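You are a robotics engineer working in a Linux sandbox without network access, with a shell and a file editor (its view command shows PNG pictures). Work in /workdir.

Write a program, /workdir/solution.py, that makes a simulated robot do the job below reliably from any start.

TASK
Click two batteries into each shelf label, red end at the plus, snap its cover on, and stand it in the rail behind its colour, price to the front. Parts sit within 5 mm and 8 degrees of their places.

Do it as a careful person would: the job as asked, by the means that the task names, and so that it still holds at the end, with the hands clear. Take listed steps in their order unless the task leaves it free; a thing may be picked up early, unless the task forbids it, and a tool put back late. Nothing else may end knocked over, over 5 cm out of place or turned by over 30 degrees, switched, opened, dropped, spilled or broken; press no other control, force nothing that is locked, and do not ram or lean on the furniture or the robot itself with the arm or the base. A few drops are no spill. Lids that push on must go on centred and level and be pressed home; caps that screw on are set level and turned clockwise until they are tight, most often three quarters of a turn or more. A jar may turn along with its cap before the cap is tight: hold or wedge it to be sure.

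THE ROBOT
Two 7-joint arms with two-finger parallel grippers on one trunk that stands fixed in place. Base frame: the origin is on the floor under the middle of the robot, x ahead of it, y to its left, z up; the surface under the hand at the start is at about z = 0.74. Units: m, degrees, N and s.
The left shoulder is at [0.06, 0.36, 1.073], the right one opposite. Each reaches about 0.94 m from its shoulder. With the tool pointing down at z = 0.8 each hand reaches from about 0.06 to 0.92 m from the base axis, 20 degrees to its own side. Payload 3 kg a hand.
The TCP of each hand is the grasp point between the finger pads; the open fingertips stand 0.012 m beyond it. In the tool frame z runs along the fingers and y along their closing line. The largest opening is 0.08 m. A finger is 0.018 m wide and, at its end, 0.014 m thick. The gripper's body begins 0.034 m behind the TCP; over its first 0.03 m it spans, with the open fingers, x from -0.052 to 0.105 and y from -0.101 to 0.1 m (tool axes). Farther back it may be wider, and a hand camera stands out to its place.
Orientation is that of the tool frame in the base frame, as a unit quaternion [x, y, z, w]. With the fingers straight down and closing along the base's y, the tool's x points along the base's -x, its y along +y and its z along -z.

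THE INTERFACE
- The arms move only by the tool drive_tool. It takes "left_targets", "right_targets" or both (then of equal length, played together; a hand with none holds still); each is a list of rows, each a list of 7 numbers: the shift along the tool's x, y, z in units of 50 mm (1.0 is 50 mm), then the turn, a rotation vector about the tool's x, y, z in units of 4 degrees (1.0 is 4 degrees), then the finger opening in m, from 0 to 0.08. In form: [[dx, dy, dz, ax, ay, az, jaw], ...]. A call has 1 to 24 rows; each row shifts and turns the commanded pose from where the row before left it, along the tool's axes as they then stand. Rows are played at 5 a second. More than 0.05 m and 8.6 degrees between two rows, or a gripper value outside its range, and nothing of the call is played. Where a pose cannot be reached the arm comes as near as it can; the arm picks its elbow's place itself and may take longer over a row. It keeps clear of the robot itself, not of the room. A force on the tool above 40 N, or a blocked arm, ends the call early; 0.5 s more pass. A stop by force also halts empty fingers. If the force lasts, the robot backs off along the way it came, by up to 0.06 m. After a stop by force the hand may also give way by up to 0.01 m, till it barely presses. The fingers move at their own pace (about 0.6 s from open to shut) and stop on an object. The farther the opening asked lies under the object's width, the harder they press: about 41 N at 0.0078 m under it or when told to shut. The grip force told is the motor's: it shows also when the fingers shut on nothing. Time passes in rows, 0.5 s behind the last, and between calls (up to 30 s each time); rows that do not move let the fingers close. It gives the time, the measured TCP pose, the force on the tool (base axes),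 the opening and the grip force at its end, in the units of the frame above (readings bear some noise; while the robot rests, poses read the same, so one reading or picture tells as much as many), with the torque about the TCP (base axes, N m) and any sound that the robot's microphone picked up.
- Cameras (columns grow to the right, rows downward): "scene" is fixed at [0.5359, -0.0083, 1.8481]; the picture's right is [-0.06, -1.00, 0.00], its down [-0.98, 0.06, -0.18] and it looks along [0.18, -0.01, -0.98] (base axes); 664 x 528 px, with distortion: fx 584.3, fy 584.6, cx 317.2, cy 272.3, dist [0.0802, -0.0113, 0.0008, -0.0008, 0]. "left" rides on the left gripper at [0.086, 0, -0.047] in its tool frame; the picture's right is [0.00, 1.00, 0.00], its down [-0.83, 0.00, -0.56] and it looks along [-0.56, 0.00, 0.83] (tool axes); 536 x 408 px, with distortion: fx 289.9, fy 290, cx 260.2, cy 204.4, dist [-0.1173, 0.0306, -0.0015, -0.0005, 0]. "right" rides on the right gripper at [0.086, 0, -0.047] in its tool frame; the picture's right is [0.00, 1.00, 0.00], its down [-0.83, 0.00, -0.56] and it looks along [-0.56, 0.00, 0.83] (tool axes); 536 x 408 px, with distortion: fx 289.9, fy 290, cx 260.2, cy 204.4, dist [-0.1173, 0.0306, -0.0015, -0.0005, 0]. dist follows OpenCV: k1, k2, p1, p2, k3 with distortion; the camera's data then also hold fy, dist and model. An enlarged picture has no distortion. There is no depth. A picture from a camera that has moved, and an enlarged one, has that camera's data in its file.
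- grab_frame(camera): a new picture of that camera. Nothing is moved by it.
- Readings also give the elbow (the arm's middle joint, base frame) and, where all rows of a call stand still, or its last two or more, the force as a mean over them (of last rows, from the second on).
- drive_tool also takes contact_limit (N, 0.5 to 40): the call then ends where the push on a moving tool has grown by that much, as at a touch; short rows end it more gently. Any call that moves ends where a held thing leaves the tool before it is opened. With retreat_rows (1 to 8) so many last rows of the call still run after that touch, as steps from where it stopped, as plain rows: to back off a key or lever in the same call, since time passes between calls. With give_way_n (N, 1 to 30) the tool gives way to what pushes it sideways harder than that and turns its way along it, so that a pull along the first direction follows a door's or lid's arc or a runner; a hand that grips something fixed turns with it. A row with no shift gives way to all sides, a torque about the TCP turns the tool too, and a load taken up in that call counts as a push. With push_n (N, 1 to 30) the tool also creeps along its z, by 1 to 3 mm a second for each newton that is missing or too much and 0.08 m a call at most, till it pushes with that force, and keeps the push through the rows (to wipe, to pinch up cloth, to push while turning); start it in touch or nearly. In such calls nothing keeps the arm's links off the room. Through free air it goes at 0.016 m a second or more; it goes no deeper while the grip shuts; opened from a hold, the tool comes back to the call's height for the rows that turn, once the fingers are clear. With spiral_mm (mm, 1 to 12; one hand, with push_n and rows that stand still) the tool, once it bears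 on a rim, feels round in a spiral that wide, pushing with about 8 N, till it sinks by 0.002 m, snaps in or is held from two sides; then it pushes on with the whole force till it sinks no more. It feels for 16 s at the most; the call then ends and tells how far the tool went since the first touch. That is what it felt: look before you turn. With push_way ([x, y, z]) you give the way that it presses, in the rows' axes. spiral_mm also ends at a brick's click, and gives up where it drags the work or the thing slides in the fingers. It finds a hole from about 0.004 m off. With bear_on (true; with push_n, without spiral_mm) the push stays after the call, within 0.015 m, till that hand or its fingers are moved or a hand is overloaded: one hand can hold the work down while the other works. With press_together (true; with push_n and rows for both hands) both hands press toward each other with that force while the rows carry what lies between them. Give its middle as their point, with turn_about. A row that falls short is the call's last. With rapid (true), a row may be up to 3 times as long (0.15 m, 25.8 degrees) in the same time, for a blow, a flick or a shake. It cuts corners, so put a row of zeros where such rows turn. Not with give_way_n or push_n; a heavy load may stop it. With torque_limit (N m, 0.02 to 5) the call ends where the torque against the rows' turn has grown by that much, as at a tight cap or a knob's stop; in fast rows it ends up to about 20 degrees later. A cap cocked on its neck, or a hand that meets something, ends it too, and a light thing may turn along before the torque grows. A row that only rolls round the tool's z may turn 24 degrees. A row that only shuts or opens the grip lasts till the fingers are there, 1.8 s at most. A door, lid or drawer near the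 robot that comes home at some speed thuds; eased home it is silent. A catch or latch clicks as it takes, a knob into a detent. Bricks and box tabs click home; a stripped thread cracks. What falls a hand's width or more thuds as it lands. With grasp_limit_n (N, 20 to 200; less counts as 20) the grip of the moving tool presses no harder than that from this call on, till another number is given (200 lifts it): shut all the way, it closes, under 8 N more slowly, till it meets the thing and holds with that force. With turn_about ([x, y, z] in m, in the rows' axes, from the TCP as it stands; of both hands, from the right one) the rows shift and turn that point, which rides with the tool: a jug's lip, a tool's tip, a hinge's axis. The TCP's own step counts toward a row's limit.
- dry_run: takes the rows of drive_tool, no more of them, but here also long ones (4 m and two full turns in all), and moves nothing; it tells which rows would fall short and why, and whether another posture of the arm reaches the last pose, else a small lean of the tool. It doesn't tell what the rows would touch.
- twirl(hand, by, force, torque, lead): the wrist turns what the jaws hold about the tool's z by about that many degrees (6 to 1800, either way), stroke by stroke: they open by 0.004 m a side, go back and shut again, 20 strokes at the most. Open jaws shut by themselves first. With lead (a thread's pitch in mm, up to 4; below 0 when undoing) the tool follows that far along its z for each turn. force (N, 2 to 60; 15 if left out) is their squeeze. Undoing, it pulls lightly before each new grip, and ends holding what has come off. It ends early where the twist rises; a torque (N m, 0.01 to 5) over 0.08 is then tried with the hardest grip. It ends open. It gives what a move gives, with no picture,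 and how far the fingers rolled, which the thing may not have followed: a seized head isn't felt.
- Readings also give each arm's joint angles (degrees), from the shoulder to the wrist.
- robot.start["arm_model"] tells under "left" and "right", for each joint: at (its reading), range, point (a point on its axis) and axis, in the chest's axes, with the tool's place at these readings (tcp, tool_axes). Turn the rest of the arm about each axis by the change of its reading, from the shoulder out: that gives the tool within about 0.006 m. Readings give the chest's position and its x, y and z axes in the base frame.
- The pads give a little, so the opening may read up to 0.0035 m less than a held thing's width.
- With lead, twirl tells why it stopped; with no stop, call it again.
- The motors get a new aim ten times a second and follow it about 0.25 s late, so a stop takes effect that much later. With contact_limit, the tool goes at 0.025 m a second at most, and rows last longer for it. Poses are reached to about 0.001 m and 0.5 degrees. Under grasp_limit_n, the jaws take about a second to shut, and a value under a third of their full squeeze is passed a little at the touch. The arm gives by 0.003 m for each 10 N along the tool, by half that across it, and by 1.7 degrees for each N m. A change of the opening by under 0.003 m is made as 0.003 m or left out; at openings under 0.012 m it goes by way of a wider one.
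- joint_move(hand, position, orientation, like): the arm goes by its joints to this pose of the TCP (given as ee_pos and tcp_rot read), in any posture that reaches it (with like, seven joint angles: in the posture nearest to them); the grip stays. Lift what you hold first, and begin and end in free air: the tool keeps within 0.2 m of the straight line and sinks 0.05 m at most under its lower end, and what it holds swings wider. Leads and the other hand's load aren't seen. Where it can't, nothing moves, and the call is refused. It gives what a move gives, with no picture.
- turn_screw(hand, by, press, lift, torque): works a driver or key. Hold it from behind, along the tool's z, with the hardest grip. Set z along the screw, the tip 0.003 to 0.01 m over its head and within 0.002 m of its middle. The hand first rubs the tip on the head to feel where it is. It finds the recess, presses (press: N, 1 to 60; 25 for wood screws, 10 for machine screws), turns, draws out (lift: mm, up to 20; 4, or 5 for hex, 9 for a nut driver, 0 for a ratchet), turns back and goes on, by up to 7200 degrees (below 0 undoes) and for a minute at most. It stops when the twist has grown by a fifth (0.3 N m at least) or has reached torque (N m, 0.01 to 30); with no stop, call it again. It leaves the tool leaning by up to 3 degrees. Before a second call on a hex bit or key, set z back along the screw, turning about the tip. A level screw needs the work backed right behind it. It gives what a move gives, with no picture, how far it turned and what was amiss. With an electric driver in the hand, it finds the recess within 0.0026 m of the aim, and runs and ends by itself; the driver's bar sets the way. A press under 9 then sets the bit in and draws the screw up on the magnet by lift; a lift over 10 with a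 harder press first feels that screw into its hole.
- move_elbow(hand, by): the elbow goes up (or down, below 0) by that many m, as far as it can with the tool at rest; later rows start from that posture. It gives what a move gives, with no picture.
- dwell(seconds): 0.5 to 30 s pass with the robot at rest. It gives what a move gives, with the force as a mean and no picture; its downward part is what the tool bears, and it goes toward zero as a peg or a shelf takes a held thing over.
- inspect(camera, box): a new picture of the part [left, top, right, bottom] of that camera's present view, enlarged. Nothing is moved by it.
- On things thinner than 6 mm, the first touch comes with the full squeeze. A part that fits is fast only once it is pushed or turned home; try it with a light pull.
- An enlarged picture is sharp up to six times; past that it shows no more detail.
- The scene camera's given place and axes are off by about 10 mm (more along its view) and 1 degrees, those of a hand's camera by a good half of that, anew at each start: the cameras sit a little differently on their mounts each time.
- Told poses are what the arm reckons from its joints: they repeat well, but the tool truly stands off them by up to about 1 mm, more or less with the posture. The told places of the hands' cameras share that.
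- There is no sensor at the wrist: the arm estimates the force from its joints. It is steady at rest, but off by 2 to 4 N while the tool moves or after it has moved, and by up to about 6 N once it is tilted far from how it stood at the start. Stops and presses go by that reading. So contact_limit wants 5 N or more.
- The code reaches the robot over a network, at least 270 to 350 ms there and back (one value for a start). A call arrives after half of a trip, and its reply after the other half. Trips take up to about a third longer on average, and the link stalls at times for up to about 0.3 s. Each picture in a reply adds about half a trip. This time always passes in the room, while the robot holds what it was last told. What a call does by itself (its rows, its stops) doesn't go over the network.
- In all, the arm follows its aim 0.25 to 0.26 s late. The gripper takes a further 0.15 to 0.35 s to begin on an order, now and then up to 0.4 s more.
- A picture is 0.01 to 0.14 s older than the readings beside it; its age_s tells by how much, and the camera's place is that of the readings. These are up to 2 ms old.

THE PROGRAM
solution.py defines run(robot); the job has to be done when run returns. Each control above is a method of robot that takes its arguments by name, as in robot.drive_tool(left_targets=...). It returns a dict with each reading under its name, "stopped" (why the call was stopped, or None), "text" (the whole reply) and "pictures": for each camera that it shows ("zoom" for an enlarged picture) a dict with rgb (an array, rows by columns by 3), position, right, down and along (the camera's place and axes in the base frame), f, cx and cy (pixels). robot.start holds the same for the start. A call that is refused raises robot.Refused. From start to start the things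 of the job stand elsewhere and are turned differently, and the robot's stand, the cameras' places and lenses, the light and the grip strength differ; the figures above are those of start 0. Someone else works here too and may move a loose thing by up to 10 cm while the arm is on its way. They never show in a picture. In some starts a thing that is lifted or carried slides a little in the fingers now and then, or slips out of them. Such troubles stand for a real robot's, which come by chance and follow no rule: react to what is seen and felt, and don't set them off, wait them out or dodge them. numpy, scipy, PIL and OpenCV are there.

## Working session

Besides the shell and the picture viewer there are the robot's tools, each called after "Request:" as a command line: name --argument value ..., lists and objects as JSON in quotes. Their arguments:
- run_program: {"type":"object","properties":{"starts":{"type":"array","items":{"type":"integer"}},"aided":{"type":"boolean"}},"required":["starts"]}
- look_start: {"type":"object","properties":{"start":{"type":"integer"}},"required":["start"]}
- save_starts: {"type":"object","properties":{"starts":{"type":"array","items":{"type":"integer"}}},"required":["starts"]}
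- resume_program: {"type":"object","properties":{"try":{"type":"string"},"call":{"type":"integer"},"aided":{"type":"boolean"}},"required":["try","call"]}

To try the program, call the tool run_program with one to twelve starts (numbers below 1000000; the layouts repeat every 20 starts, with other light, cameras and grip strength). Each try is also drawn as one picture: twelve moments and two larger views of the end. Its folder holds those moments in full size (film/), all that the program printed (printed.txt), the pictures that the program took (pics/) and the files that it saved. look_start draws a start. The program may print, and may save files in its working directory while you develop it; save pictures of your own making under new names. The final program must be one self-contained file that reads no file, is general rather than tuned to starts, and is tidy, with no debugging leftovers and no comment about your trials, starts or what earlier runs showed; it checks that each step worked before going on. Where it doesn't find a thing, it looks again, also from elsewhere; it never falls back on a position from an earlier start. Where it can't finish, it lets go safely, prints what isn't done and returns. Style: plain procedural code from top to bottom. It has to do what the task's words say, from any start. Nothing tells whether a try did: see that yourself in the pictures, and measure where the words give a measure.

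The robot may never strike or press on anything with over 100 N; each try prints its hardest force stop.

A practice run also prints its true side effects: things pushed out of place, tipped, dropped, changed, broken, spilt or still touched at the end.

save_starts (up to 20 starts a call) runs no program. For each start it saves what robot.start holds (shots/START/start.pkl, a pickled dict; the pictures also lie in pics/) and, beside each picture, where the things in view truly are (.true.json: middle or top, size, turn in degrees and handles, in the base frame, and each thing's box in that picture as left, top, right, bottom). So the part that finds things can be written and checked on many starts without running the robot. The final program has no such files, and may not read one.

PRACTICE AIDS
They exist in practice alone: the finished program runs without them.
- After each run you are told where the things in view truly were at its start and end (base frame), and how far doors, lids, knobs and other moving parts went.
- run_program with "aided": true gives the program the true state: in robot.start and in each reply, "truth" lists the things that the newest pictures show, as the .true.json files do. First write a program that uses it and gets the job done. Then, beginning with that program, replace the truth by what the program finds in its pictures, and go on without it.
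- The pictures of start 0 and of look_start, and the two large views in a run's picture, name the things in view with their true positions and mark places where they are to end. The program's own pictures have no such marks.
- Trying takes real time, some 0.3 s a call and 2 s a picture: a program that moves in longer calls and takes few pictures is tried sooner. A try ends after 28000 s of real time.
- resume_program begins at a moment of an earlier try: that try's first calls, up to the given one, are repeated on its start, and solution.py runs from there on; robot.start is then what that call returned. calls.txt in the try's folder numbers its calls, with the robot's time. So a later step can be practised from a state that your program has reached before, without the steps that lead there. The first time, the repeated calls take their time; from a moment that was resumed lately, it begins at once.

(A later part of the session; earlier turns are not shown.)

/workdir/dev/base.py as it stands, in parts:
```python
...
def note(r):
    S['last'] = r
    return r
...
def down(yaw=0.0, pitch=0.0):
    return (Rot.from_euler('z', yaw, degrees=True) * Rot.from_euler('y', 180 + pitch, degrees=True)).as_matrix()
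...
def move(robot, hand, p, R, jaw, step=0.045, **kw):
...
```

Request:
run_program --starts '[0]' --aided true

```text
start 0: the program ran to its end; ended at 28 s after 25 calls; force stops 0; side effects: none; picture: runs/003_start0/film.png
truly, at the start (base frame, m): shelf label middle [0.699, -0.201, 0.755], turned 154.0 degrees; shelf label middle [0.7, 0.026, 0.755], turned 81.0 degrees; shelf label middle [0.686, -0.1, 0.755], turned 90.0 degrees; battery middle [0.813, 0.26, 0.761], turned -90.0 degrees; battery middle [0.813, 0.16, 0.761], turned 90.0 degrees; battery cover middle [0.826, -0.377, 0.755], turned 46.0 degrees; battery middle [0.733, 0.26, 0.761], turned 90.0 degrees; battery middle [0.733, 0.16, 0.761], turned -90.0 degrees; battery cover middle [0.733, -0.46, 0.755], turned -90.0 degrees; battery middle [0.653, 0.26, 0.761], turned -90.0 degrees; battery middle [0.653, 0.16, 0.761], turned 90.0 degrees; battery cover middle [0.643, -0.36, 0.755], turned -90.0 degrees; green kit board middle [0.733, -0.1, 0.749], turned -90.0 degrees; label rail middle [0.828, -0.1, 0.761], turned -90.0 degrees
truly, at the end (base frame, m): shelf label middle [0.699, -0.201, 0.755], turned 154.0 degrees; shelf label middle [0.7, 0.026, 0.755], turned 81.0 degrees; shelf label middle [0.686, -0.1, 0.755], turned 90.0 degrees; battery middle [0.813, 0.26, 0.761], turned -90.0 degrees; battery middle [0.813, 0.16, 0.761], turned 90.0 degrees; battery cover middle [0.826, -0.377, 0.755], turned 46.0 degrees; battery middle [0.733, 0.26, 0.761], turned 90.0 degrees; battery middle [0.733, 0.16, 0.761], turned -90.0 degrees; battery cover middle [0.733, -0.46, 0.755], turned -90.0 degrees; battery middle [0.653, 0.26, 0.761], turned -90.0 degrees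; battery middle [0.653, 0.16, 0.761], turned 90.0 degrees; battery cover middle [0.643, -0.36, 0.755], turned -90.0 degrees; green kit board middle [0.733, -0.1, 0.749], turned -90.0 degrees; label rail middle [0.828, -0.1, 0.761], turned -90.0 degrees
'size': [0.059, 0.076, 0.015], 'yaw': 90.0, 'tilt': 0, 'foot_top_z': [0.748, 0.763]}, {'name': 'battery', 'centre': [0.813, 0.26, 0.761], 'size': [0.044, 0.01, 0.011], 'yaw': -90.0, 'tilt': 11, 'foot_top_z': [0.755, 0.767]}, {'name': 'battery', 'centre': [0.813, 0.16, 0.761], 'size': [0.044, 0.01, 0.011], 'yaw': 90.0, 'tilt': 11, 'foot_top_z': [0.755, 0.767]}, {'name': 'battery cover', 'centre': [0.826, -0.377, 0.755], 'size': [0.059, 0.054, 0.014], 'yaw': 46.0, 'tilt': 0, 'foot_top_z': [0.748, 0.762]}, {'name': 'battery', 'centre': [0.733, 0.26, 0.761], 'size': [0.044, 0.01, 0.011], 'yaw': 90.0, 'tilt': 11, 'foot_top_z': [0.755, 0.767]}, {'name': 'battery', 'centre': [0.733, 0.16, 0.761], 'size': [0.044, 0.01, 0.011], 'yaw': -90.0, 'tilt': 11, 'foot_top_z': [0.755, 0.767]}, {'name': 'battery cover', 'centre': [0.733, -0.46, 0.755], 'size': [0.059, 0.054, 0.014], 'yaw': -90.0, 'tilt': 0, 'foot_top_z': [0.748, 0.762]}, {'name': 'battery', 'centre': [0.653, 0.26, 0.761], 'size': [0.044, 0.01, 0.011], 'yaw': -90.0, 'tilt': 11, 'foot_top_z': [0.755, 0.767]}, {'name': 'battery', 'centre': [0.653, 0.16, 0.761], 'size': [0.044, 0.01, 0.011], 'yaw': 90.0, 'tilt': 11, 'foot_top_z': [0.755, 0.767]}, {'name': 'battery cover', 'centre': [0.643, -0.36, 0.755], 'size': [0.059, 0.054, 0.014], 'yaw': -90.0, 'tilt': 0, 'foot_top_z': [0.748, 0.762]}, {'name': 'green kit board', 'centre': [0.733, -0.1, 0.749], 'size': [0.86, 0.34, 0.018], 'yaw': -90.0, 'tilt': 0, 'foot_top_z': [0.74, 0.758]}, {'name': 'label rail', 'centre': [0.828, -0.1, 0.761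], 'size': [0.3, 0.08, 0.027], 'yaw': -90.0, 'tilt': 0, 'foot_top_z': [0.748, 0.775]}]
2.39 times; it has an f, cx and cy of its own
dict_keys(['stopped', 'text', '2.39 times; it has an f, cx and cy of its own', 'truth', 'pictures'])
right err [-0.3  0.5  0.9] [0.   0.11 0.  ] F [1.1, -0.9, -1.5] w 0.0801 t 2.4 []
2.49 times; it has an f, cx and cy of its own
right err [-8.1 -0.6 -3.4] [-0.14 -7.51 -0.08] F [2.0, -0.5, -2.3] w 0.0801 t 5.4 []
right err [-1.4  0.1  0.5] [ 0.11  0.23 -0.11] F [2.2, 0.6, -2.4] w 0.0801 t 8.6 []
right err [1.2 1.4 0.4] [0.11 0.   0.11] F [0.7, -0.8, -1.2] w 0.0801 t 12.3 []
right err [0.4 0.2 0.1] [ 0.34 -0.11  0.11] F [2.9, 0.5, -0.7] w 0.0801 t 14.9 []
right err [-4.2 -6.4 -3.3] [-0.34  0.    0.11] F [2.0, 0.5, -2.9] w 0.0801 t 18.8 []
right err [ 0.5 -0.9 -0.5] [-0.34 -0.11 -0.  ] F [1.4, -0.3, 0.2] w 0.0801 t 23.0 []
right err [-0.2 -0.5  0.5] [ 0.07 -0.09  0.05] F [1.4, -0.6, -1.1] w 0.0801 t 26.6 []
```

```bash
cd /workdir; ls -R runs/003_start0; cat runs/003_start0/calls.txt | cut -c1-200; cat runs/003_start0/pics/004*.json
```

```text
runs/003_start0:
calls.txt
film
film.png
pics
printed.txt
solution.py

runs/003_start0/film:
00_0s.png
01_0s.png
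02_5s.png
03_5s.png
04_12s.png
05_12s.png
06_19s.png
07_19s.png
08_24s.png
09_24s.png
10_28s.png
11_28s.png

runs/003_start0/pics:
000_left.json
000_left.png
000_right.json
000_right.png
000_scene.json
000_scene.png
001_zoom.json
001_zoom.png
003_right.json
003_right.png
004_zoom.json
004_zoom.png
007_right.json
007_right.png
008_zoom.json
008_zoom.png
010_right.json
010_right.png
011_zoom.json
011_zoom.png
014_right.json
014_right.png
015_zoom.json
015_zoom.png
017_right.json
017_right.png
018_zoom.json
018_zoom.png
021_right.json
021_right.png
022_zoom.json
022_zoom.png
024_right.json
024_right.png
025_zoom.json
025_zoom.png
028_right.json
028_right.png
029_zoom.json
029_zoom.png
1 0.2 s inspect
2 2.4 s drive_tool
3 2.8 s grab_frame
4 3.3 s inspect
5 5.4 s drive_tool
6 5.7 s grab_frame
7 6.2 s inspect
8 8.6 s drive_tool
9 8.9 s grab_frame
10 9.4 s inspect
11 12.3 s drive_tool
12 12.7 s grab_frame
13 13.2 s inspect
14 14.9 s drive_tool
15 15.3 s grab_frame
16 15.8 s inspect
17 18.8 s drive_tool
18 19.1 s grab_frame
19 19.6 s inspect
20 23.0 s drive_tool
21 23.3 s grab_frame
22 23.8 s inspect
23 26.6 s drive_tool
24 26.9 s grab_frame
25 27.4 s inspect
{"position": [0.607, -0.0996, 0.8732], "right": [-0.0003, 1.0, -0.0012], "down": [0.827, 0.001, 0.5622], "along": [0.5622, -0.0008, -0.827], "f": 723.1, "cx": 268.2, "cy": 204.8, "age_s": 0.036}
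```

View /workdir/runs/003_start0/film.png

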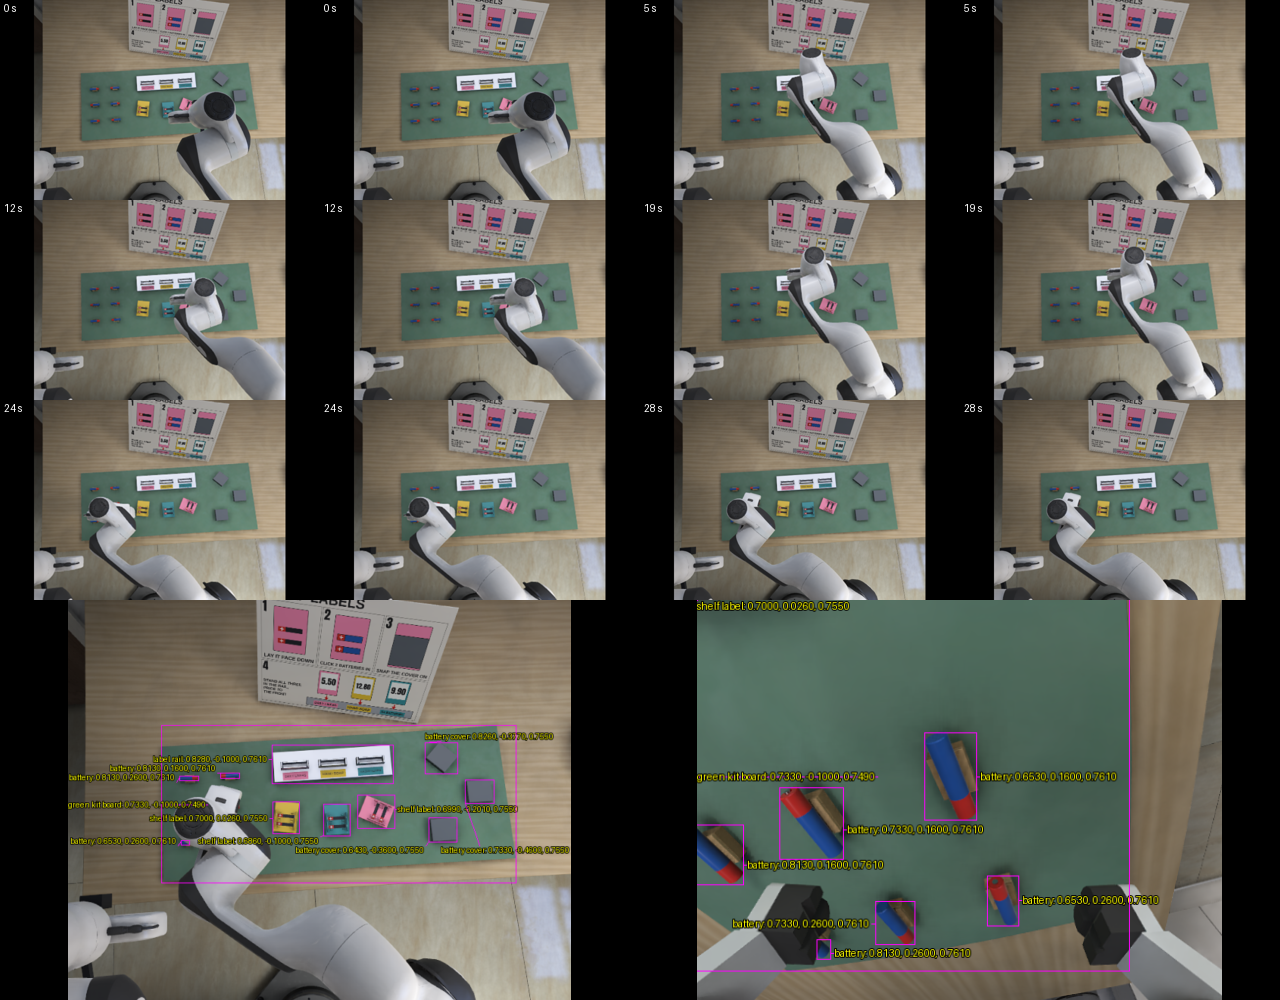

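```bash
cd /workdir; cat > dev/mont.py <<'E'
import sys,cv2,numpy as np
def mont(files,out,cols=2,scale=1.0):
    ims=[cv2.imread(f) if isinstance(f,str) else f for f in files]
    ims=[cv2.resize(i,None,fx=scale,fy=scale,interpolation=cv2.INTER_CUBIC if scale>1 else cv2.INTER_AREA) for i in ims]
    h=max(i.shape[0] for i in ims); w=max(i.shape[1] for i in ims)
    rows=(len(ims)+cols-1)//cols
    M=np.zeros((rows*h,cols*w,3),np.uint8)
    for k,i in enumerate(ims):
        M[k//cols*h:k//cols*h+i.shape[0],k%cols*w:k%cols*w+i.shape[1]]=i
        if isinstance(files[k],str): cv2.putText(M,files[k].split('/')[-1],(k%cols*w+3,k//cols*h+14),0,0.5,(0,255,255),1)
    cv2.imwrite(out,M)
if __name__=='__main__':
    mont(sys.argv[4:],sys.argv[1],int(sys.argv[2]),float(sys.argv[3]))
E
P=runs/003_start0/pics; python3 dev/mont.py m1.png 2 1.5 $P/001_zoom.png $P/003_right.png $P/004_zoom.png $P/008_zoom.png; python3 dev/mont.py m2.png 3 1.2 $P/011_zoom.png $P/015_zoom.png $P/018_zoom.png $P/022_zoom.png $P/025_zoom.png $P/029_zoom.png
```

```text
(no output)
```

View /workdir/m1.png

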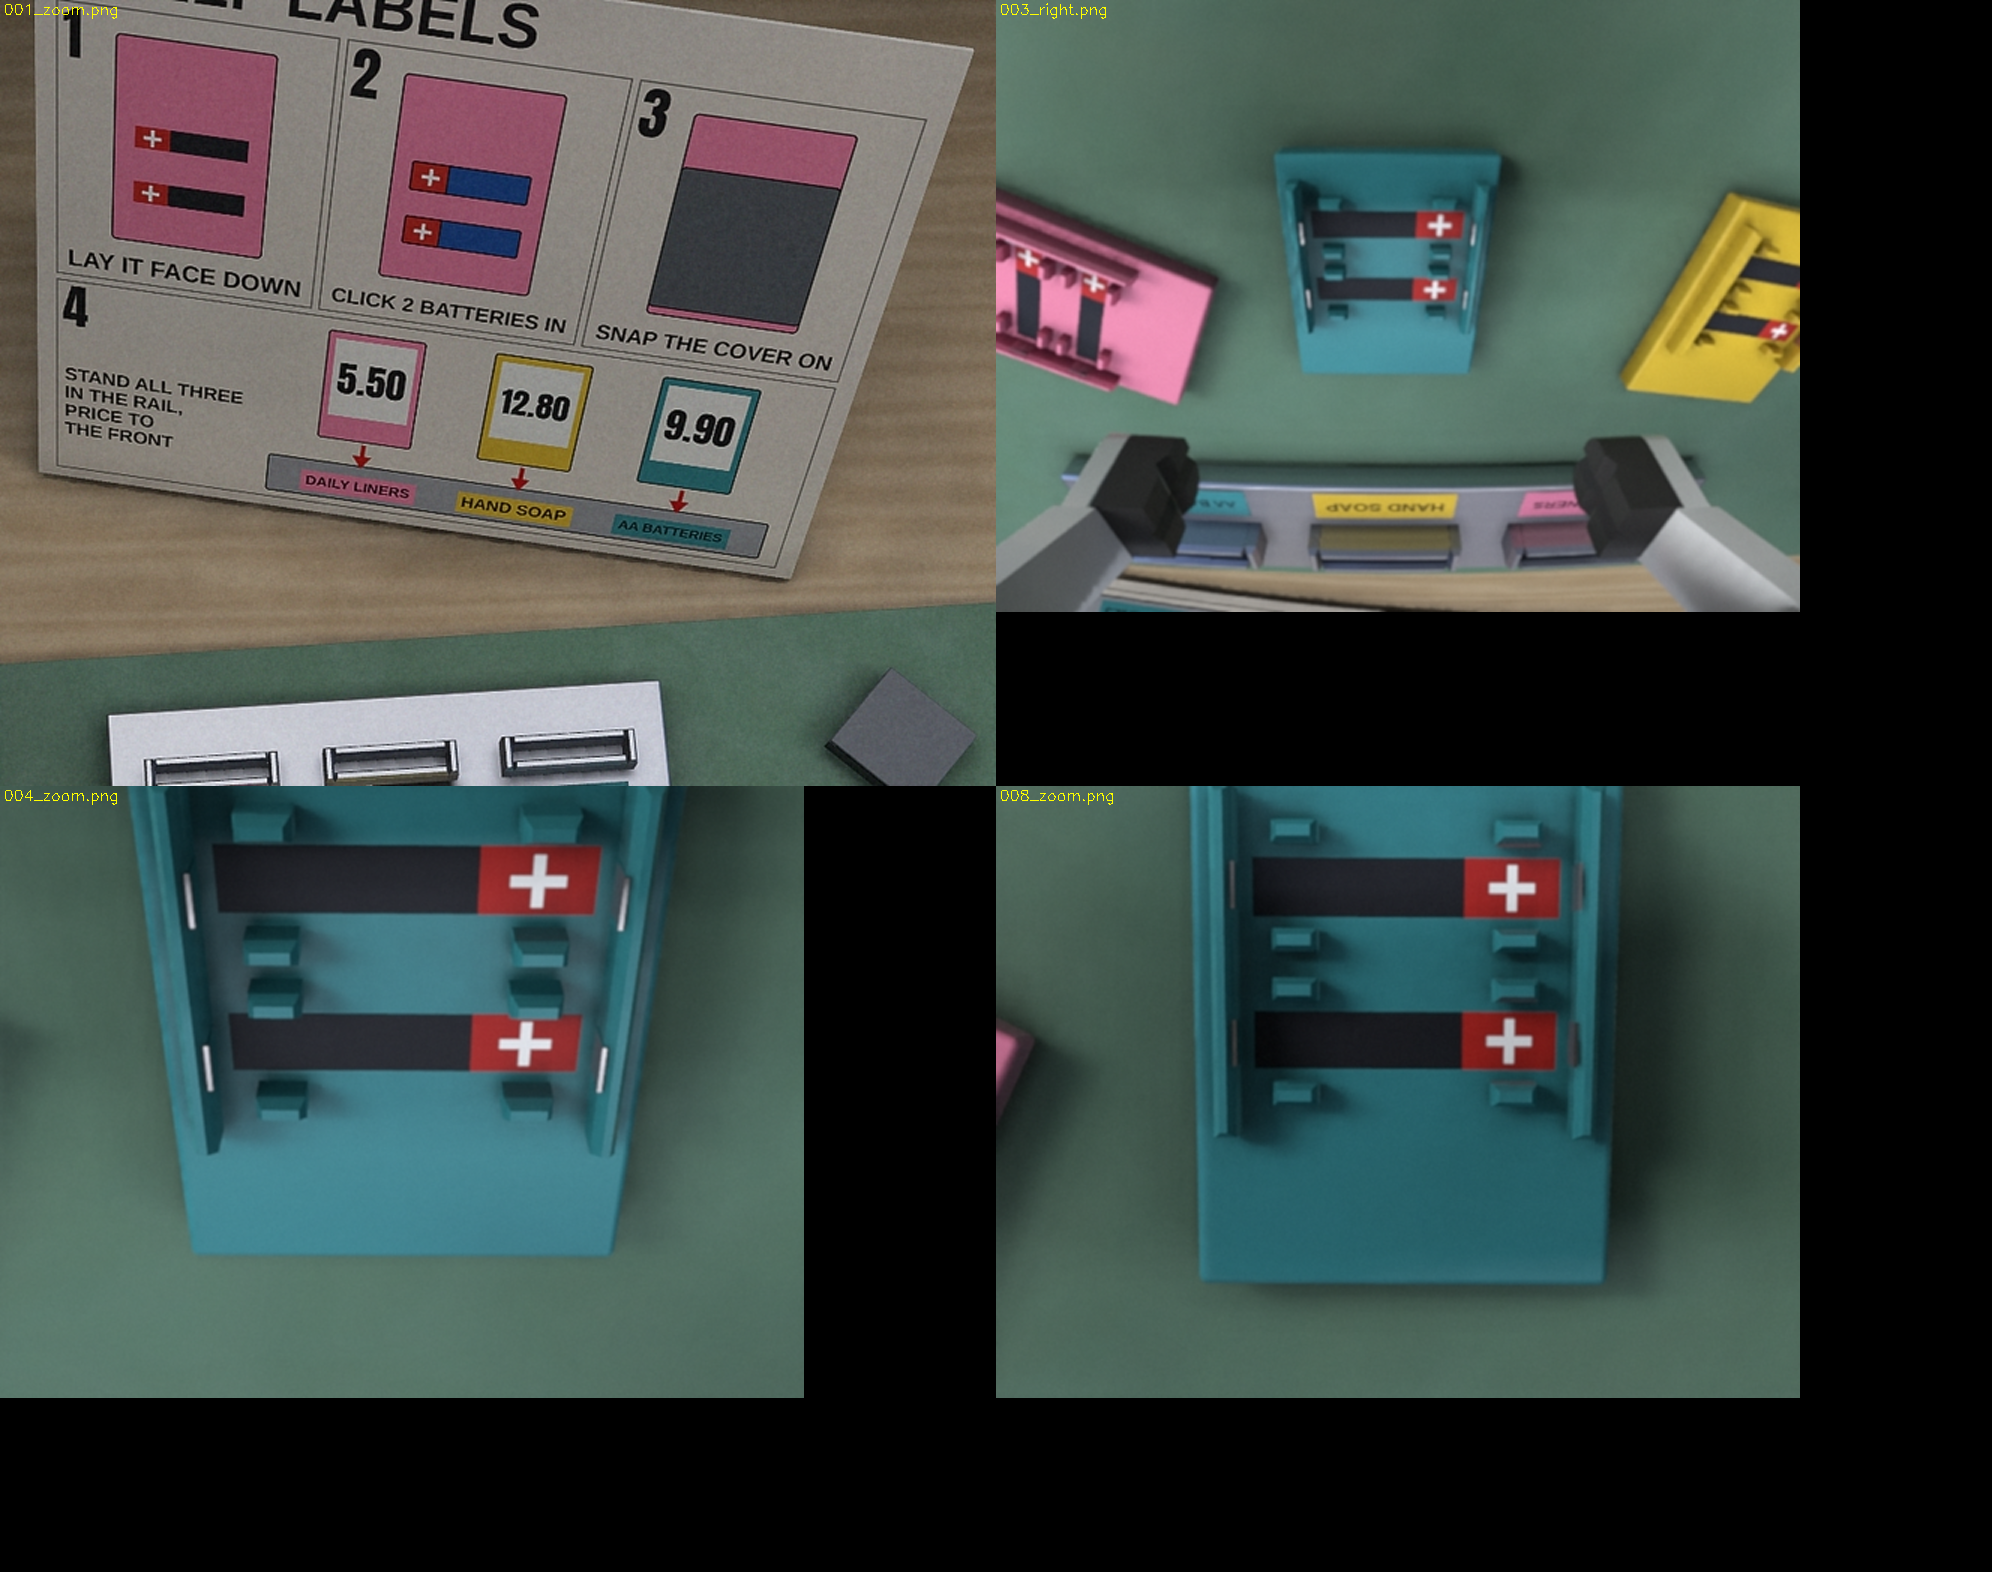

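View /workdir/m2.png

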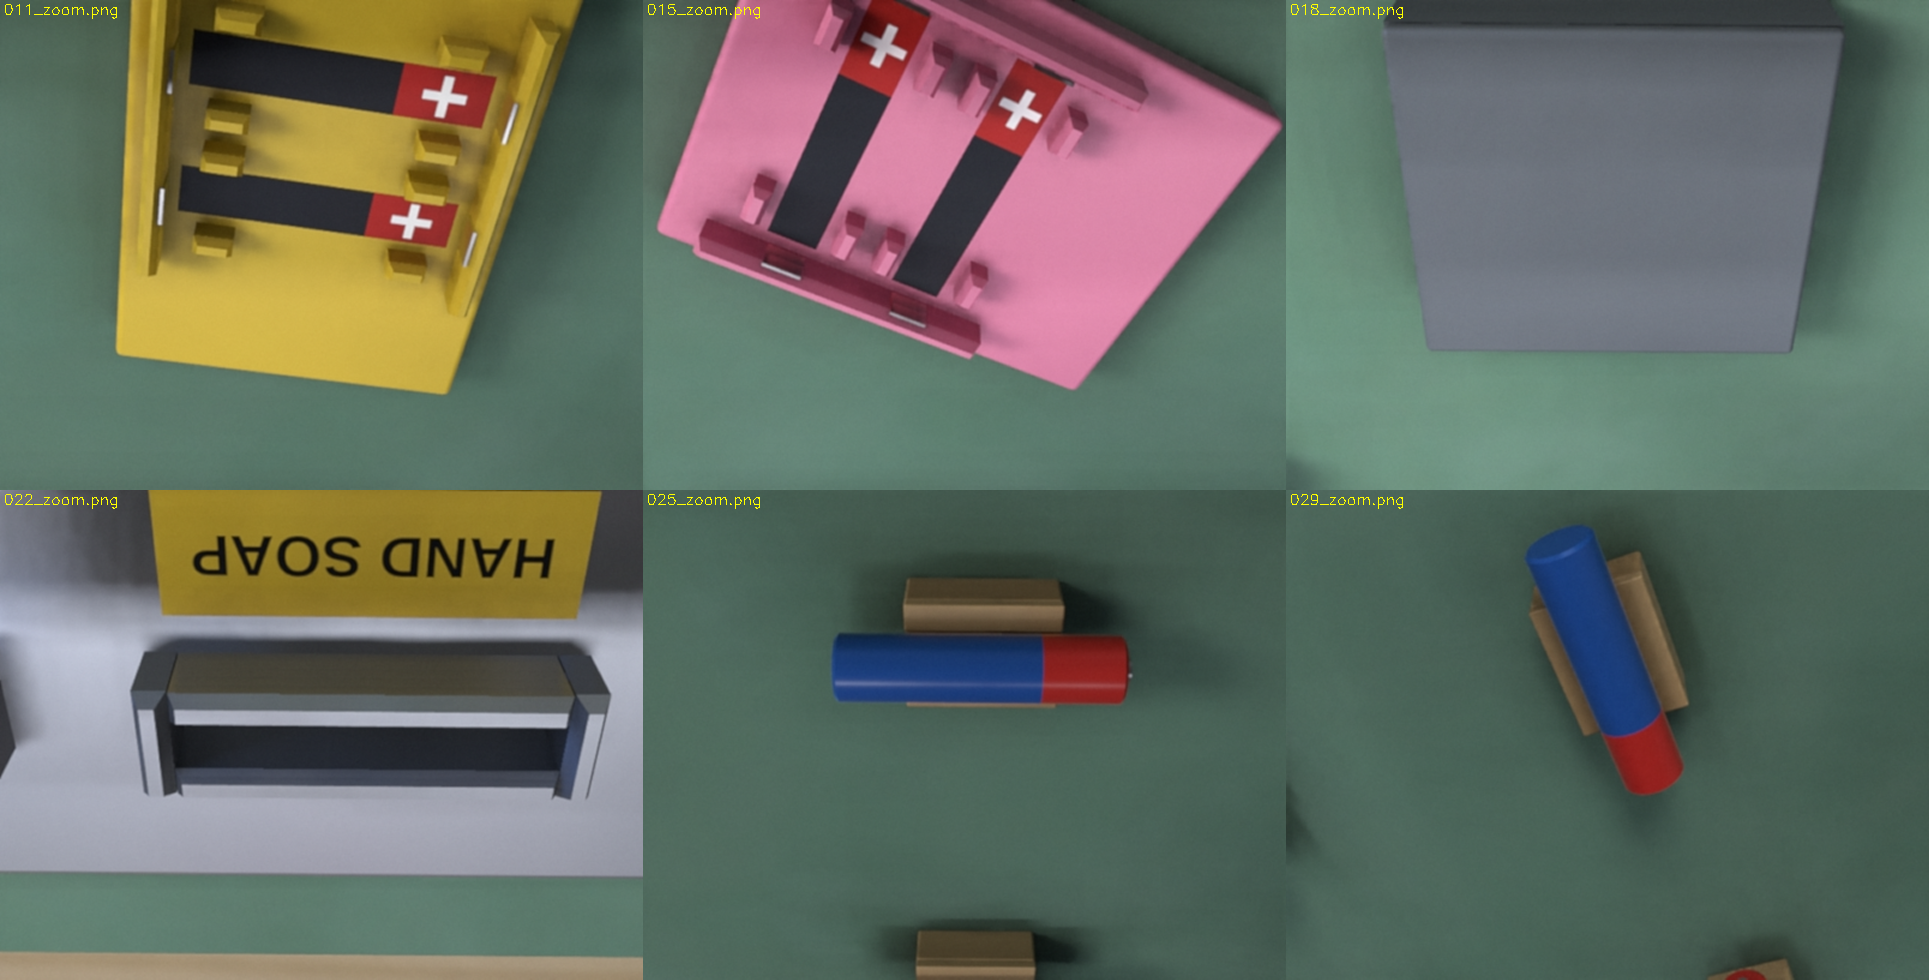

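```bash
cd /workdir; grep -o '{"name": "shelf label leaflet[^}]*}' shots/{4,6,7,8,10,13}/pics/*.true.json | cut -c1-260; cat dev/base.py > solution.py; cat >> solution.py <<'E'
def run(robot):
    note(robot.start)
    log = []
    def look(name, hand, tgt, yaw, dist, pitch=0, half=(110,84), jaw=0.08):
        R = down(yaw, pitch)
        cam = np.array([0.086,0,-0.047]); al = np.array([-0.56,0,0.83])
        p = np.array(tgt) - R @ (cam + al*dist)
        move(robot, hand, p, R, jaw)
        r0 = note(robot.dwell(seconds=0.5))
        r = robot.inspect(camera=hand, box=[260-half[0],204-half[1],260+half[0],204+half[1]])
        log.append(dict(name=name, hand=hand, pic=r['pictures']['zoom'], pos=r0[hand+'_ee_pos'], rot=r0[hand+'_tcp_rot'], q=r0[hand+'_joint angles']))
        pickle.dump(log, open('views.pkl','wb'))
    L = [0.536,-0.1,0.757]
    for yaw, d, pit in [(0,0.16,0),(0,0.16,34),(-70,0.16,0),(45,0.16,15),(90,0.16,0),(90,0.17,-33),(135,0.16,0),(180,0.16,0),(180,0.17,-33),(0,0.24,0),(0,0.17,-33)]:
        look('label', 'right', L, yaw, d, pit)
    C = [0.493,-0.36,0.757]
    for yaw, d, pit in [(0,0.17,0),(0,0.18,-33),(45,0.18,-25),(90,0.18,-33),(135,0.17,0),(0,0.17,34)]:
        look('cover', 'right', C, yaw, d, pit)
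    RL = [0.678,-0.1,0.768]
    for yaw, d, pit in [(0,0.17,0),(0,0.17,25),(0,0.19,-25),(60,0.17,0),(90,0.17,0), (90,0.19,-25)]:
        look('rail', 'right', RL, yaw, d, pit)
    move(robot, 'right', [0.5,-0.35,0.95], down(0), 0.08)
    B = [0.503,0.16,0.758]
    for yaw, d, pit in [(0,0.15,0),(0,0.15,34),(-90,0.15,0),(-90,0.17,-33),(-45,0.15,0)]:
        look('batt', 'left', B, yaw, d, pit, half=(60,46))
    for jaw in (0.0, 0.012, 0.059):
        move(robot, 'left', [0.5,0.2,0.9], down(0), jaw)
        r0 = note(robot.dwell(seconds=1.0))
        r = robot.inspect(camera='left', box=[130,230,390,408])
        log.append(dict(name='fing', hand='left', pic=r['pictures']['zoom'], pos=r0['left_ee_pos'], rot=r0['left_tcp_rot'], w=r0['left_gripper_width']))
    pickle.dump(log, open('views.pkl','wb'))
    # the right camera looks at the left fingers
    move(robot, 'left', [0.55,0.05,0.9], down(0), 0.012)
    look('fing2', 'right', [0.55,0.05,0.915], 90, 0.3, -50, half=(100,76))
    move(robot, 'left', [0.55,0.05,0.9], down(-90), 0.012)
    look('fing2', 'right', [0.55,0.05,0.915], 90, 0.3, -50, half=(50,38))
    look('fing2', 'right', [0.55,0.05,0.915], 90, 0.3, -50, half=(200,150))
    move(robot, 'left', [0.55,0.05,0.9], down(0), 0.012)
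    look('fing2', 'right', [0.55,0.05,0.915], 90, 0.3, -50, half=(200,150))
E
```

```text
shots/4/pics/000_left.true.json:{"name": "shelf label leaflet", "centre": [0.905, -0.194, 0.873], "size": [0.42, 0.193, 0.265], "yaw": -88.0, "tilt": 0, "foot_top_z": [0.74, 1.005], "box": [-24, 256, 173, 426]}
shots/4/pics/000_right.true.json:{"name": "shelf label leaflet", "centre": [0.905, -0.194, 0.873], "size": [0.42, 0.193, 0.265], "yaw": -88.0, "tilt": 0, "foot_top_z": [0.74, 1.005], "box": [111, 256, 455, 423]}
shots/4/pics/000_scene.true.json:{"name": "shelf label leaflet", "centre": [0.905, -0.194, 0.873], "size": [0.42, 0.193, 0.265], "yaw": -88.0, "tilt": 0, "foot_top_z": [0.74, 1.005], "box": [399, 66, 647, 324]}
shots/6/pics/000_left.true.json:{"name": "shelf label leaflet", "centre": [0.965, -0.188, 0.873], "size": [0.42, 0.193, 0.265], "yaw": -96.0, "tilt": 0, "foot_top_z": [0.74, 1.005], "box": [-24, 261, 102, 399]}
shots/6/pics/000_right.true.json:{"name": "shelf label leaflet", "centre": [0.965, -0.188, 0.873], "size": [0.42, 0.193, 0.265], "yaw": -96.0, "tilt": 0, "foot_top_z": [0.74, 1.005], "box": [69, 205, 404, 423]}
shots/6/pics/000_scene.true.json:{"name": "shelf label leaflet", "centre": [0.965, -0.188, 0.873], "size": [0.42, 0.193, 0.265], "yaw": -96.0, "tilt": 0, "foot_top_z": [0.74, 1.005], "box": [184, -2, 420, 161]}
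shots/7/pics/000_left.true.json:{"name": "shelf label leaflet", "centre": [0.93, -0.194, 0.873], "size": [0.42, 0.193, 0.265], "yaw": -82.0, "tilt": 0, "foot_top_z": [0.74, 1.005], "box": [-24, 250, 143, 424]}
shots/7/pics/000_right.true.json:{"name": "shelf label leaflet", "centre": [0.93, -0.194, 0.873], "size": [0.42, 0.193, 0.265], "yaw": -82.0, "tilt": 0, "foot_top_z": [0.74, 1.005], "box": [133, 237, 487, 424]}
shots/7/pics/000_scene.true.json:{"name": "shelf label leaflet", "centre": [0.93, -0.194, 0.873], "size": [0.42, 0.193, 0.265], "yaw": -82.0, "tilt": 0, "foot_top_z": [0.74, 1.005], "box": [403, 61, 669, 339]}
shots/8/pics/000_left.true.json:{"name": "shelf label leaflet", "centre": [0.856, -0.01, 0.873], "size": [0.42, 0.193, 0.265], "yaw": -81.0, "tilt": 0, "foot_top_z": [0.74, 1.005], "box": [-25, 219, 185, 426]}
shots/8/pics/000_right.true.json:{"name": "shelf label leaflet", "centre": [0.856, -0.01, 0.873], "size": [0.42, 0.193, 0.265], "yaw": -81.0, "tilt": 0, "foot_top_z": [0.74, 1.005], "box": [197, 186, 513, 420]}
shots/8/pics/000_scene.true.json:{"name": "shelf label leaflet", "centre": [0.856, -0.01, 0.873], "size": [0.42, 0.193, 0.265], "yaw": -81.0, "tilt": 0, "foot_top_z": [0.74, 1.005], "box": [361, 82, 567, 298]}
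shots/10/pics/000_left.true.json:{"name": "shelf label leaflet", "centre": [0.959, -0.177, 0.873], "size": [0.42, 0.193, 0.265], "yaw": -89.0, "tilt": 0, "foot_top_z": [0.74, 1.005], "box": [-23, 287, 151, 425]}
shots/10/pics/000_right.true.json:{"name": "shelf label leaflet", "centre": [0.959, -0.177, 0.873], "size": [0.42, 0.193, 0.265], "yaw": -89.0, "tilt": 0, "foot_top_z": [0.74, 1.005], "box": [65, 263, 375, 425]}
shots/10/pics/000_scene.true.json:{"name": "shelf label leaflet", "centre": [0.959, -0.177, 0.873], "size": [0.42, 0.193, 0.265], "yaw": -89.0, "tilt": 0, "foot_top_z": [0.74, 1.005], "box": [248, -2, 504, 145]}
shots/13/pics/000_left.true.json:{"name": "shelf label leaflet", "centre": [0.921, -0.101, 0.873], "size": [0.42, 0.193, 0.265], "yaw": -100.0, "tilt": 0, "foot_top_z": [0.74, 1.005], "box": [-24, 245, 144, 424]}
shots/13/pics/000_right.true.json:{"name": "shelf label leaflet", "centre": [0.921, -0.101, 0.873], "size": [0.42, 0.193, 0.265], "yaw": -100.0, "tilt": 0, "foot_top_z": [0.74, 1.005], "box": [120, 262, 429, 423]}
shots/13/pics/000_scene.true.json:{"name": "shelf label leaflet", "centre": [0.921, -0.101, 0.873], "size": [0.42, 0.193, 0.265], "yaw": -100.0, "tilt": 0, "foot_top_z": [0.74, 1.005], "box": [147, -2, 380, 156]}
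```

Request:
run_program --starts '[13]'

```text
start 13: the program ran to its end; ended at 150 s after 109 calls; force stops 0; side effects: none; picture: runs/004_start13/film.png
truly, at the start (base frame, m): shelf label middle [0.536, -0.21, 0.755], turned 90.0 degrees; shelf label middle [0.536, 0.01, 0.755], turned 90.0 degrees; shelf label middle [0.536, -0.1, 0.755], turned 90.0 degrees; battery middle [0.663, 0.26, 0.761], turned -90.0 degrees; battery middle [0.663, 0.16, 0.761], turned 90.0 degrees; battery cover middle [0.673, -0.36, 0.755], turned -90.0 degrees; battery middle [0.583, 0.26, 0.761], turned 90.0 degrees; battery middle [0.583, 0.16, 0.761], turned -90.0 degrees; battery cover middle [0.567, -0.467, 0.755], turned -173.0 degrees; battery middle [0.503, 0.26, 0.761], turned -90.0 degrees; battery middle [0.503, 0.16, 0.761], turned 90.0 degrees; battery cover middle [0.493, -0.36, 0.755], turned -90.0 degrees; green kit board middle [0.583, -0.1, 0.749], turned -90.0 degrees; label rail middle [0.678, -0.1, 0.761], turned -90.0 degrees; shelf label leaflet middle [0.921, -0.101, 0.873], turned -100.0 degrees
truly, at the end (base frame, m): shelf label middle [0.536, -0.21, 0.755], turned 90.0 degrees; shelf label middle [0.536, 0.01, 0.755], turned 90.0 degrees; shelf label middle [0.536, -0.1, 0.755], turned 90.0 degrees; battery middle [0.663, 0.26, 0.761], turned -90.0 degrees; battery middle [0.663, 0.16, 0.761], turned 90.0 degrees; battery middle [0.583, 0.26, 0.761], turned 90.0 degrees; battery middle [0.583, 0.16, 0.761], turned -90.0 degrees; battery middle [0.503, 0.26, 0.761], turned -90.0 degrees; battery middle [0.503, 0.16, 0.761], turned 90.0 degrees; battery cover middle [0.493, -0.36, 0.755], turned -90.0 degrees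; green kit board middle [0.583, -0.1, 0.749], turned -90.0 degrees; label rail middle [0.678, -0.1, 0.761], turned -90.0 degrees; shelf label leaflet middle [0.921, -0.101, 0.873], turned -100.0 degrees
5] [ 3.000e-02  2.766e+01 -7.917e+01] F [-0.6, -0.5, -0.4] w 0.0799 t 42.8 []
right err [ 50.1 260.1  24.3] [-22.19   0.   -75.01] F [-0.6, -0.5, -0.4] w 0.0799 t 45.6 []
right err [108.5 258.1  40.6] [ 3.000e-02  2.766e+01 -7.917e+01] F [-0.3, -0.3, -0.1] w 0.0799 t 48.4 []
right err [ 80.5 298.2  31.8] [ -14.75   19.52 -123.1 ] F [-0.3, -0.3, -0.2] w 0.0799 t 51.2 []
right err [ 40.4 326.4  40.6] [ -26.68   26.73 -166.6 ] F [-0.4, -0.2, -0.2] w 0.0799 t 54.0 []
right err [ 0.9 -0.1 -0.5] [ 0.21 -0.09 -0.03] F [0.2, 0.3, -0.6] w 0.0799 t 60.4 []
right err [-0.3  0.6 -0.1] [0.03 0.3  0.11] F [0.9, -0.4, 0.0] w 0.0799 t 66.6 []
right err [ 1.8 -0.9  0.9] [-0.11  0.11 -0.23] F [-0.7, -1.0, -0.8] w 0.0799 t 70.6 []
right err [-0.1  0.  -1.3] [0.16 0.18 0.2 ] F [1.2, 0.5, -0.1] w 0.0799 t 74.1 []
right err [0.3 0.  0.8] [-0.01  0.04 -0.47] F [0.0, 0.6, -1.6] w 0.0799 t 78.1 []
right err [-0.8  0.7  0. ] [0.18 0.37 0.16] F [-0.5, -0.1, -0.6] w 0.0799 t 82.5 []
right err [-0.2 -0.2 -0.2] [-0.   -0.32  0.16] F [0.0, 0.0, -1.6] w 0.0799 t 86.1 []
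right err [-0.4 -0.   0.7] [-0.17 -0.18  0.04] F [1.9, 0.9, -0.9] w 0.0799 t 89.7 []
right err [ 0.2 -0.2  0.2] [ 0.34  0.   -0.46] F [1.0, 2.0, -1.1] w 0.0799 t 94.7 []
left err [-0.2 -0.3 -0.3] [0.11 0.   0.  ] F [-1.8, -0.2, 0.4] w 0.0799 t 97.1 []
left err [-0.4  0.3  0.6] [ 0.15  0.08 -0.29] F [-2.0, 2.4, -2.1] w 0.0799 t 100.9 []
left err [ 1.5 -0.4 -0.2] [ 0.08  0.08 -0.  ] F [-4.0, 0.7, -0.4] w 0.0799 t 105.9 []
left err [-0.7 -0.7 -0.3] [-0.2  -0.22 -0.19] F [-3.6, 0.9, 1.7] w 0.0799 t 109.5 []
left err [0.7 0.7 0.1] [ 0.21 -0.09  0.33] F [-2.2, 0.7, -1.0] w 0.0799 t 113.6 []
left err [-0.1  0.5 -0.3] [-0.11  0.    0.23] F [-3.0, 1.0, 1.0] w 0.0 t 117.4 []
left err [-0.3  0.1 -0.3] [-0.11  0.   -0.  ] F [-2.5, 1.1, 0.1] w 0.0118 t 121.2 []
left err [ 0.7 -0.1  0.6] [-0.11  0.   -0.  ] F [-1.1, 1.3, 0.8] w 0.0592 t 125.0 []
left err [-0.6  0.2 -1. ] [ 0.11 -0.34  0.11] F [-0.6, 0.8, -1.4] w 0.0122 t 129.4 []
right err [-1.   0.4 -0.1] [-0.02  0.05  0.47] F [3.9, -1.8, -2.9] w 0.0799 t 132.8 []
left err [-0.3  0.   0.4] [ 0.24  0.41 -0.16] F [-2.2, 2.5, 1.0] w 0.0122 t 137.8 []
right err [ 0.  -0.3 -0. ] [-0.06  0.15  0.25] F [4.5, -1.1, -3.2] w 0.0799 t 138.8 []
right err [ 0.4  0.5 -0.2] [-0.17 -0.41 -0.28] F [4.7, -0.7, -3.3] w 0.0799 t 141.7 []
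left err [ 0.  -0.4  0.7] [-0.34 -0.11 -0.23] F [1.4, 2.2, -0.4] w 0.0122 t 146.7 []
right err [ 0.  -0.6 -0.1] [0.05 0.11 0.14] F [4.4, -0.2, -3.5] w 0.0799 t 147.7 []
```

```bash
cd /workdir; head -24 runs/004_start13/printed.txt | cut -c1-150; python3 - <<'E'
import pickle,sys,cv2
sys.path.insert(0,'dev')
from mont import mont
V=pickle.load(open('runs/004_start13/views.pkl','rb'))
for i,v in enumerate(V[:17]): print(i,v['name'],v.get('q'))
def im(i):
    a=V[i]['pic']['rgb'][:,:,::-1].copy(); cv2.putText(a,str(i),(5,20),0,0.7,(0,255,255),2); return a
mont([im(i) for i in (5,10,11,12,13,16,17,18,22,26,28,29,30,31,32,33)],'m1.png',4,0.9)
E
```

```text
right err [0.5 0.  0.4] [-0.    0.    0.11] F [0.5, -0.8, 0.3] w 0.0799 t 1.5 []
right err [ 0.  -0.2 -0.2] [ 0.22 -0.06 -0.07] F [2.0, 0.1, -0.1] w 0.0799 t 5.1 []
right err [0.8 0.1 0.2] [ 0.07  0.09 -0.3 ] F [1.6, -1.2, -1.0] w 0.0799 t 9.7 []
right err [-0.5 -0.4  0.5] [0.07 0.22 0.29] F [-0.9, -1.0, -1.0] w 0.0799 t 15.3 []
right err [-0.2  0.7 -0.9] [-0.24 -0.08 -0.16] F [0.6, 0.3, -1.8] w 0.0799 t 19.1 []
right err [0.1 0.6 1.3] [ 0.18 -0.05  0.16] F [3.2, 1.9, -0.8] w 0.0799 t 22.7 []
right err [ 0.2  0.5 -0.2] [-0.19 -0.17 -0.03] F [1.1, -0.3, -0.3] w 0.0799 t 26.9 []
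right err [-0.3  0.2 -0.4] [-0.23  0.11  0.  ] F [-0.3, -0.5, -0.6] w 0.0799 t 30.7 []
right err [0.  0.9 0.4] [ 0.11 -0.01 -0.03] F [1.3, -0.5, 0.1] w 0.0799 t 34.3 []
right err [ 47.1  -0.5 -33.8] [-22.06   0.   -75.11] F [-0.5, -0.4, -0.2] w 0.0799 t 40.0 []
right err [56.9  0.1 44.5] [ 3.000e-02  2.766e+01 -7.917e+01] F [-0.6, -0.5, -0.4] w 0.0799 t 42.8 []
right err [ 50.1 260.1  24.3] [-22.19   0.   -75.01] F [-0.6, -0.5, -0.4] w 0.0799 t 45.6 []
right err [108.5 258.1  40.6] [ 3.000e-02  2.766e+01 -7.917e+01] F [-0.3, -0.3, -0.1] w 0.0799 t 48.4 []
right err [ 80.5 298.2  31.8] [ -14.75   19.52 -123.1 ] F [-0.3, -0.3, -0.2] w 0.0799 t 51.2 []
right err [ 40.4 326.4  40.6] [ -26.68   26.73 -166.6 ] F [-0.4, -0.2, -0.2] w 0.0799 t 54.0 []
right err [ 0.9 -0.1 -0.5] [ 0.21 -0.09 -0.03] F [0.2, 0.3, -0.6] w 0.0799 t 60.4 []
right err [-0.3  0.6 -0.1] [0.03 0.3  0.11] F [0.9, -0.4, 0.0] w 0.0799 t 66.6 []
right err [ 1.8 -0.9  0.9] [-0.11  0.11 -0.23] F [-0.7, -1.0, -0.8] w 0.0799 t 70.6 []
right err [-0.1  0.  -1.3] [0.16 0.18 0.2 ] F [1.2, 0.5, -0.1] w 0.0799 t 74.1 []
right err [0.3 0.  0.8] [-0.01  0.04 -0.47] F [0.0, 0.6, -1.6] w 0.0799 t 78.1 []
right err [-0.8  0.7  0. ] [0.18 0.37 0.16] F [-0.5, -0.1, -0.6] w 0.0799 t 82.5 []
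right err [-0.2 -0.2 -0.2] [-0.   -0.32  0.16] F [0.0, 0.0, -1.6] w 0.0799 t 86.1 []
right err [-0.4 -0.   0.7] [-0.17 -0.18  0.04] F [1.9, 0.9, -0.9] w 0.0799 t 89.7 []
right err [ 0.2 -0.2  0.2] [ 0.34  0.   -0.46] F [1.0, 2.0, -1.1] w 0.0799 t 94.7 []
0 label [23.1, 20.4, 5.4, 129.5, -3.8, 30.2, 31.4]
1 label [15.0, 43.1, 9.2, 90.4, 6.8, 78.3, 20.1]
2 label [36.5, 21.1, -7.1, 128.5, 5.0, 30.8, 95.6]
3 label [19.7, 28.9, 10.9, 112.8, -11.1, 54.0, -7.3]
4 label [7.7, 22.0, 19.7, 128.9, -14.6, 31.1, -51.3]
5 label [-40.5, 34.7, 55.6, 138.7, 18.8, 15.5, -99.6]
6 label [-2.7, 24.3, 29.7, 127.9, -22.4, 32.7, -91.0]
7 label [-10.6, 27.2, 37.7, 126.7, -29.4, 35.0, -131.0]
8 label [-7.4, 52.1, 38.2, 86.9, -15.3, 80.4, -146.5]
9 label [-32.7, 98.7, 98.3, 106.5, -87.9, 119.5, -208.6]
10 label [-32.7, 98.7, 98.3, 106.5, -87.9, 119.5, -208.6]
11 cover [-32.7, 98.7, 98.3, 106.5, -87.9, 119.5, -208.6]
12 cover [-33.1, 98.7, 98.3, 106.9, -87.8, 119.5, -208.6]
13 cover [-33.1, 98.7, 98.3, 106.9, -87.8, 119.5, -208.6]
14 cover [-33.1, 98.7, 98.3, 106.9, -87.8, 119.5, -208.6]
15 cover [-90.5, 78.8, 85.7, 141.6, -86.2, 78.4, -84.9]
16 cover [-62.7, 67.8, 73.8, 109.9, -51.6, 95.1, 37.2]
```

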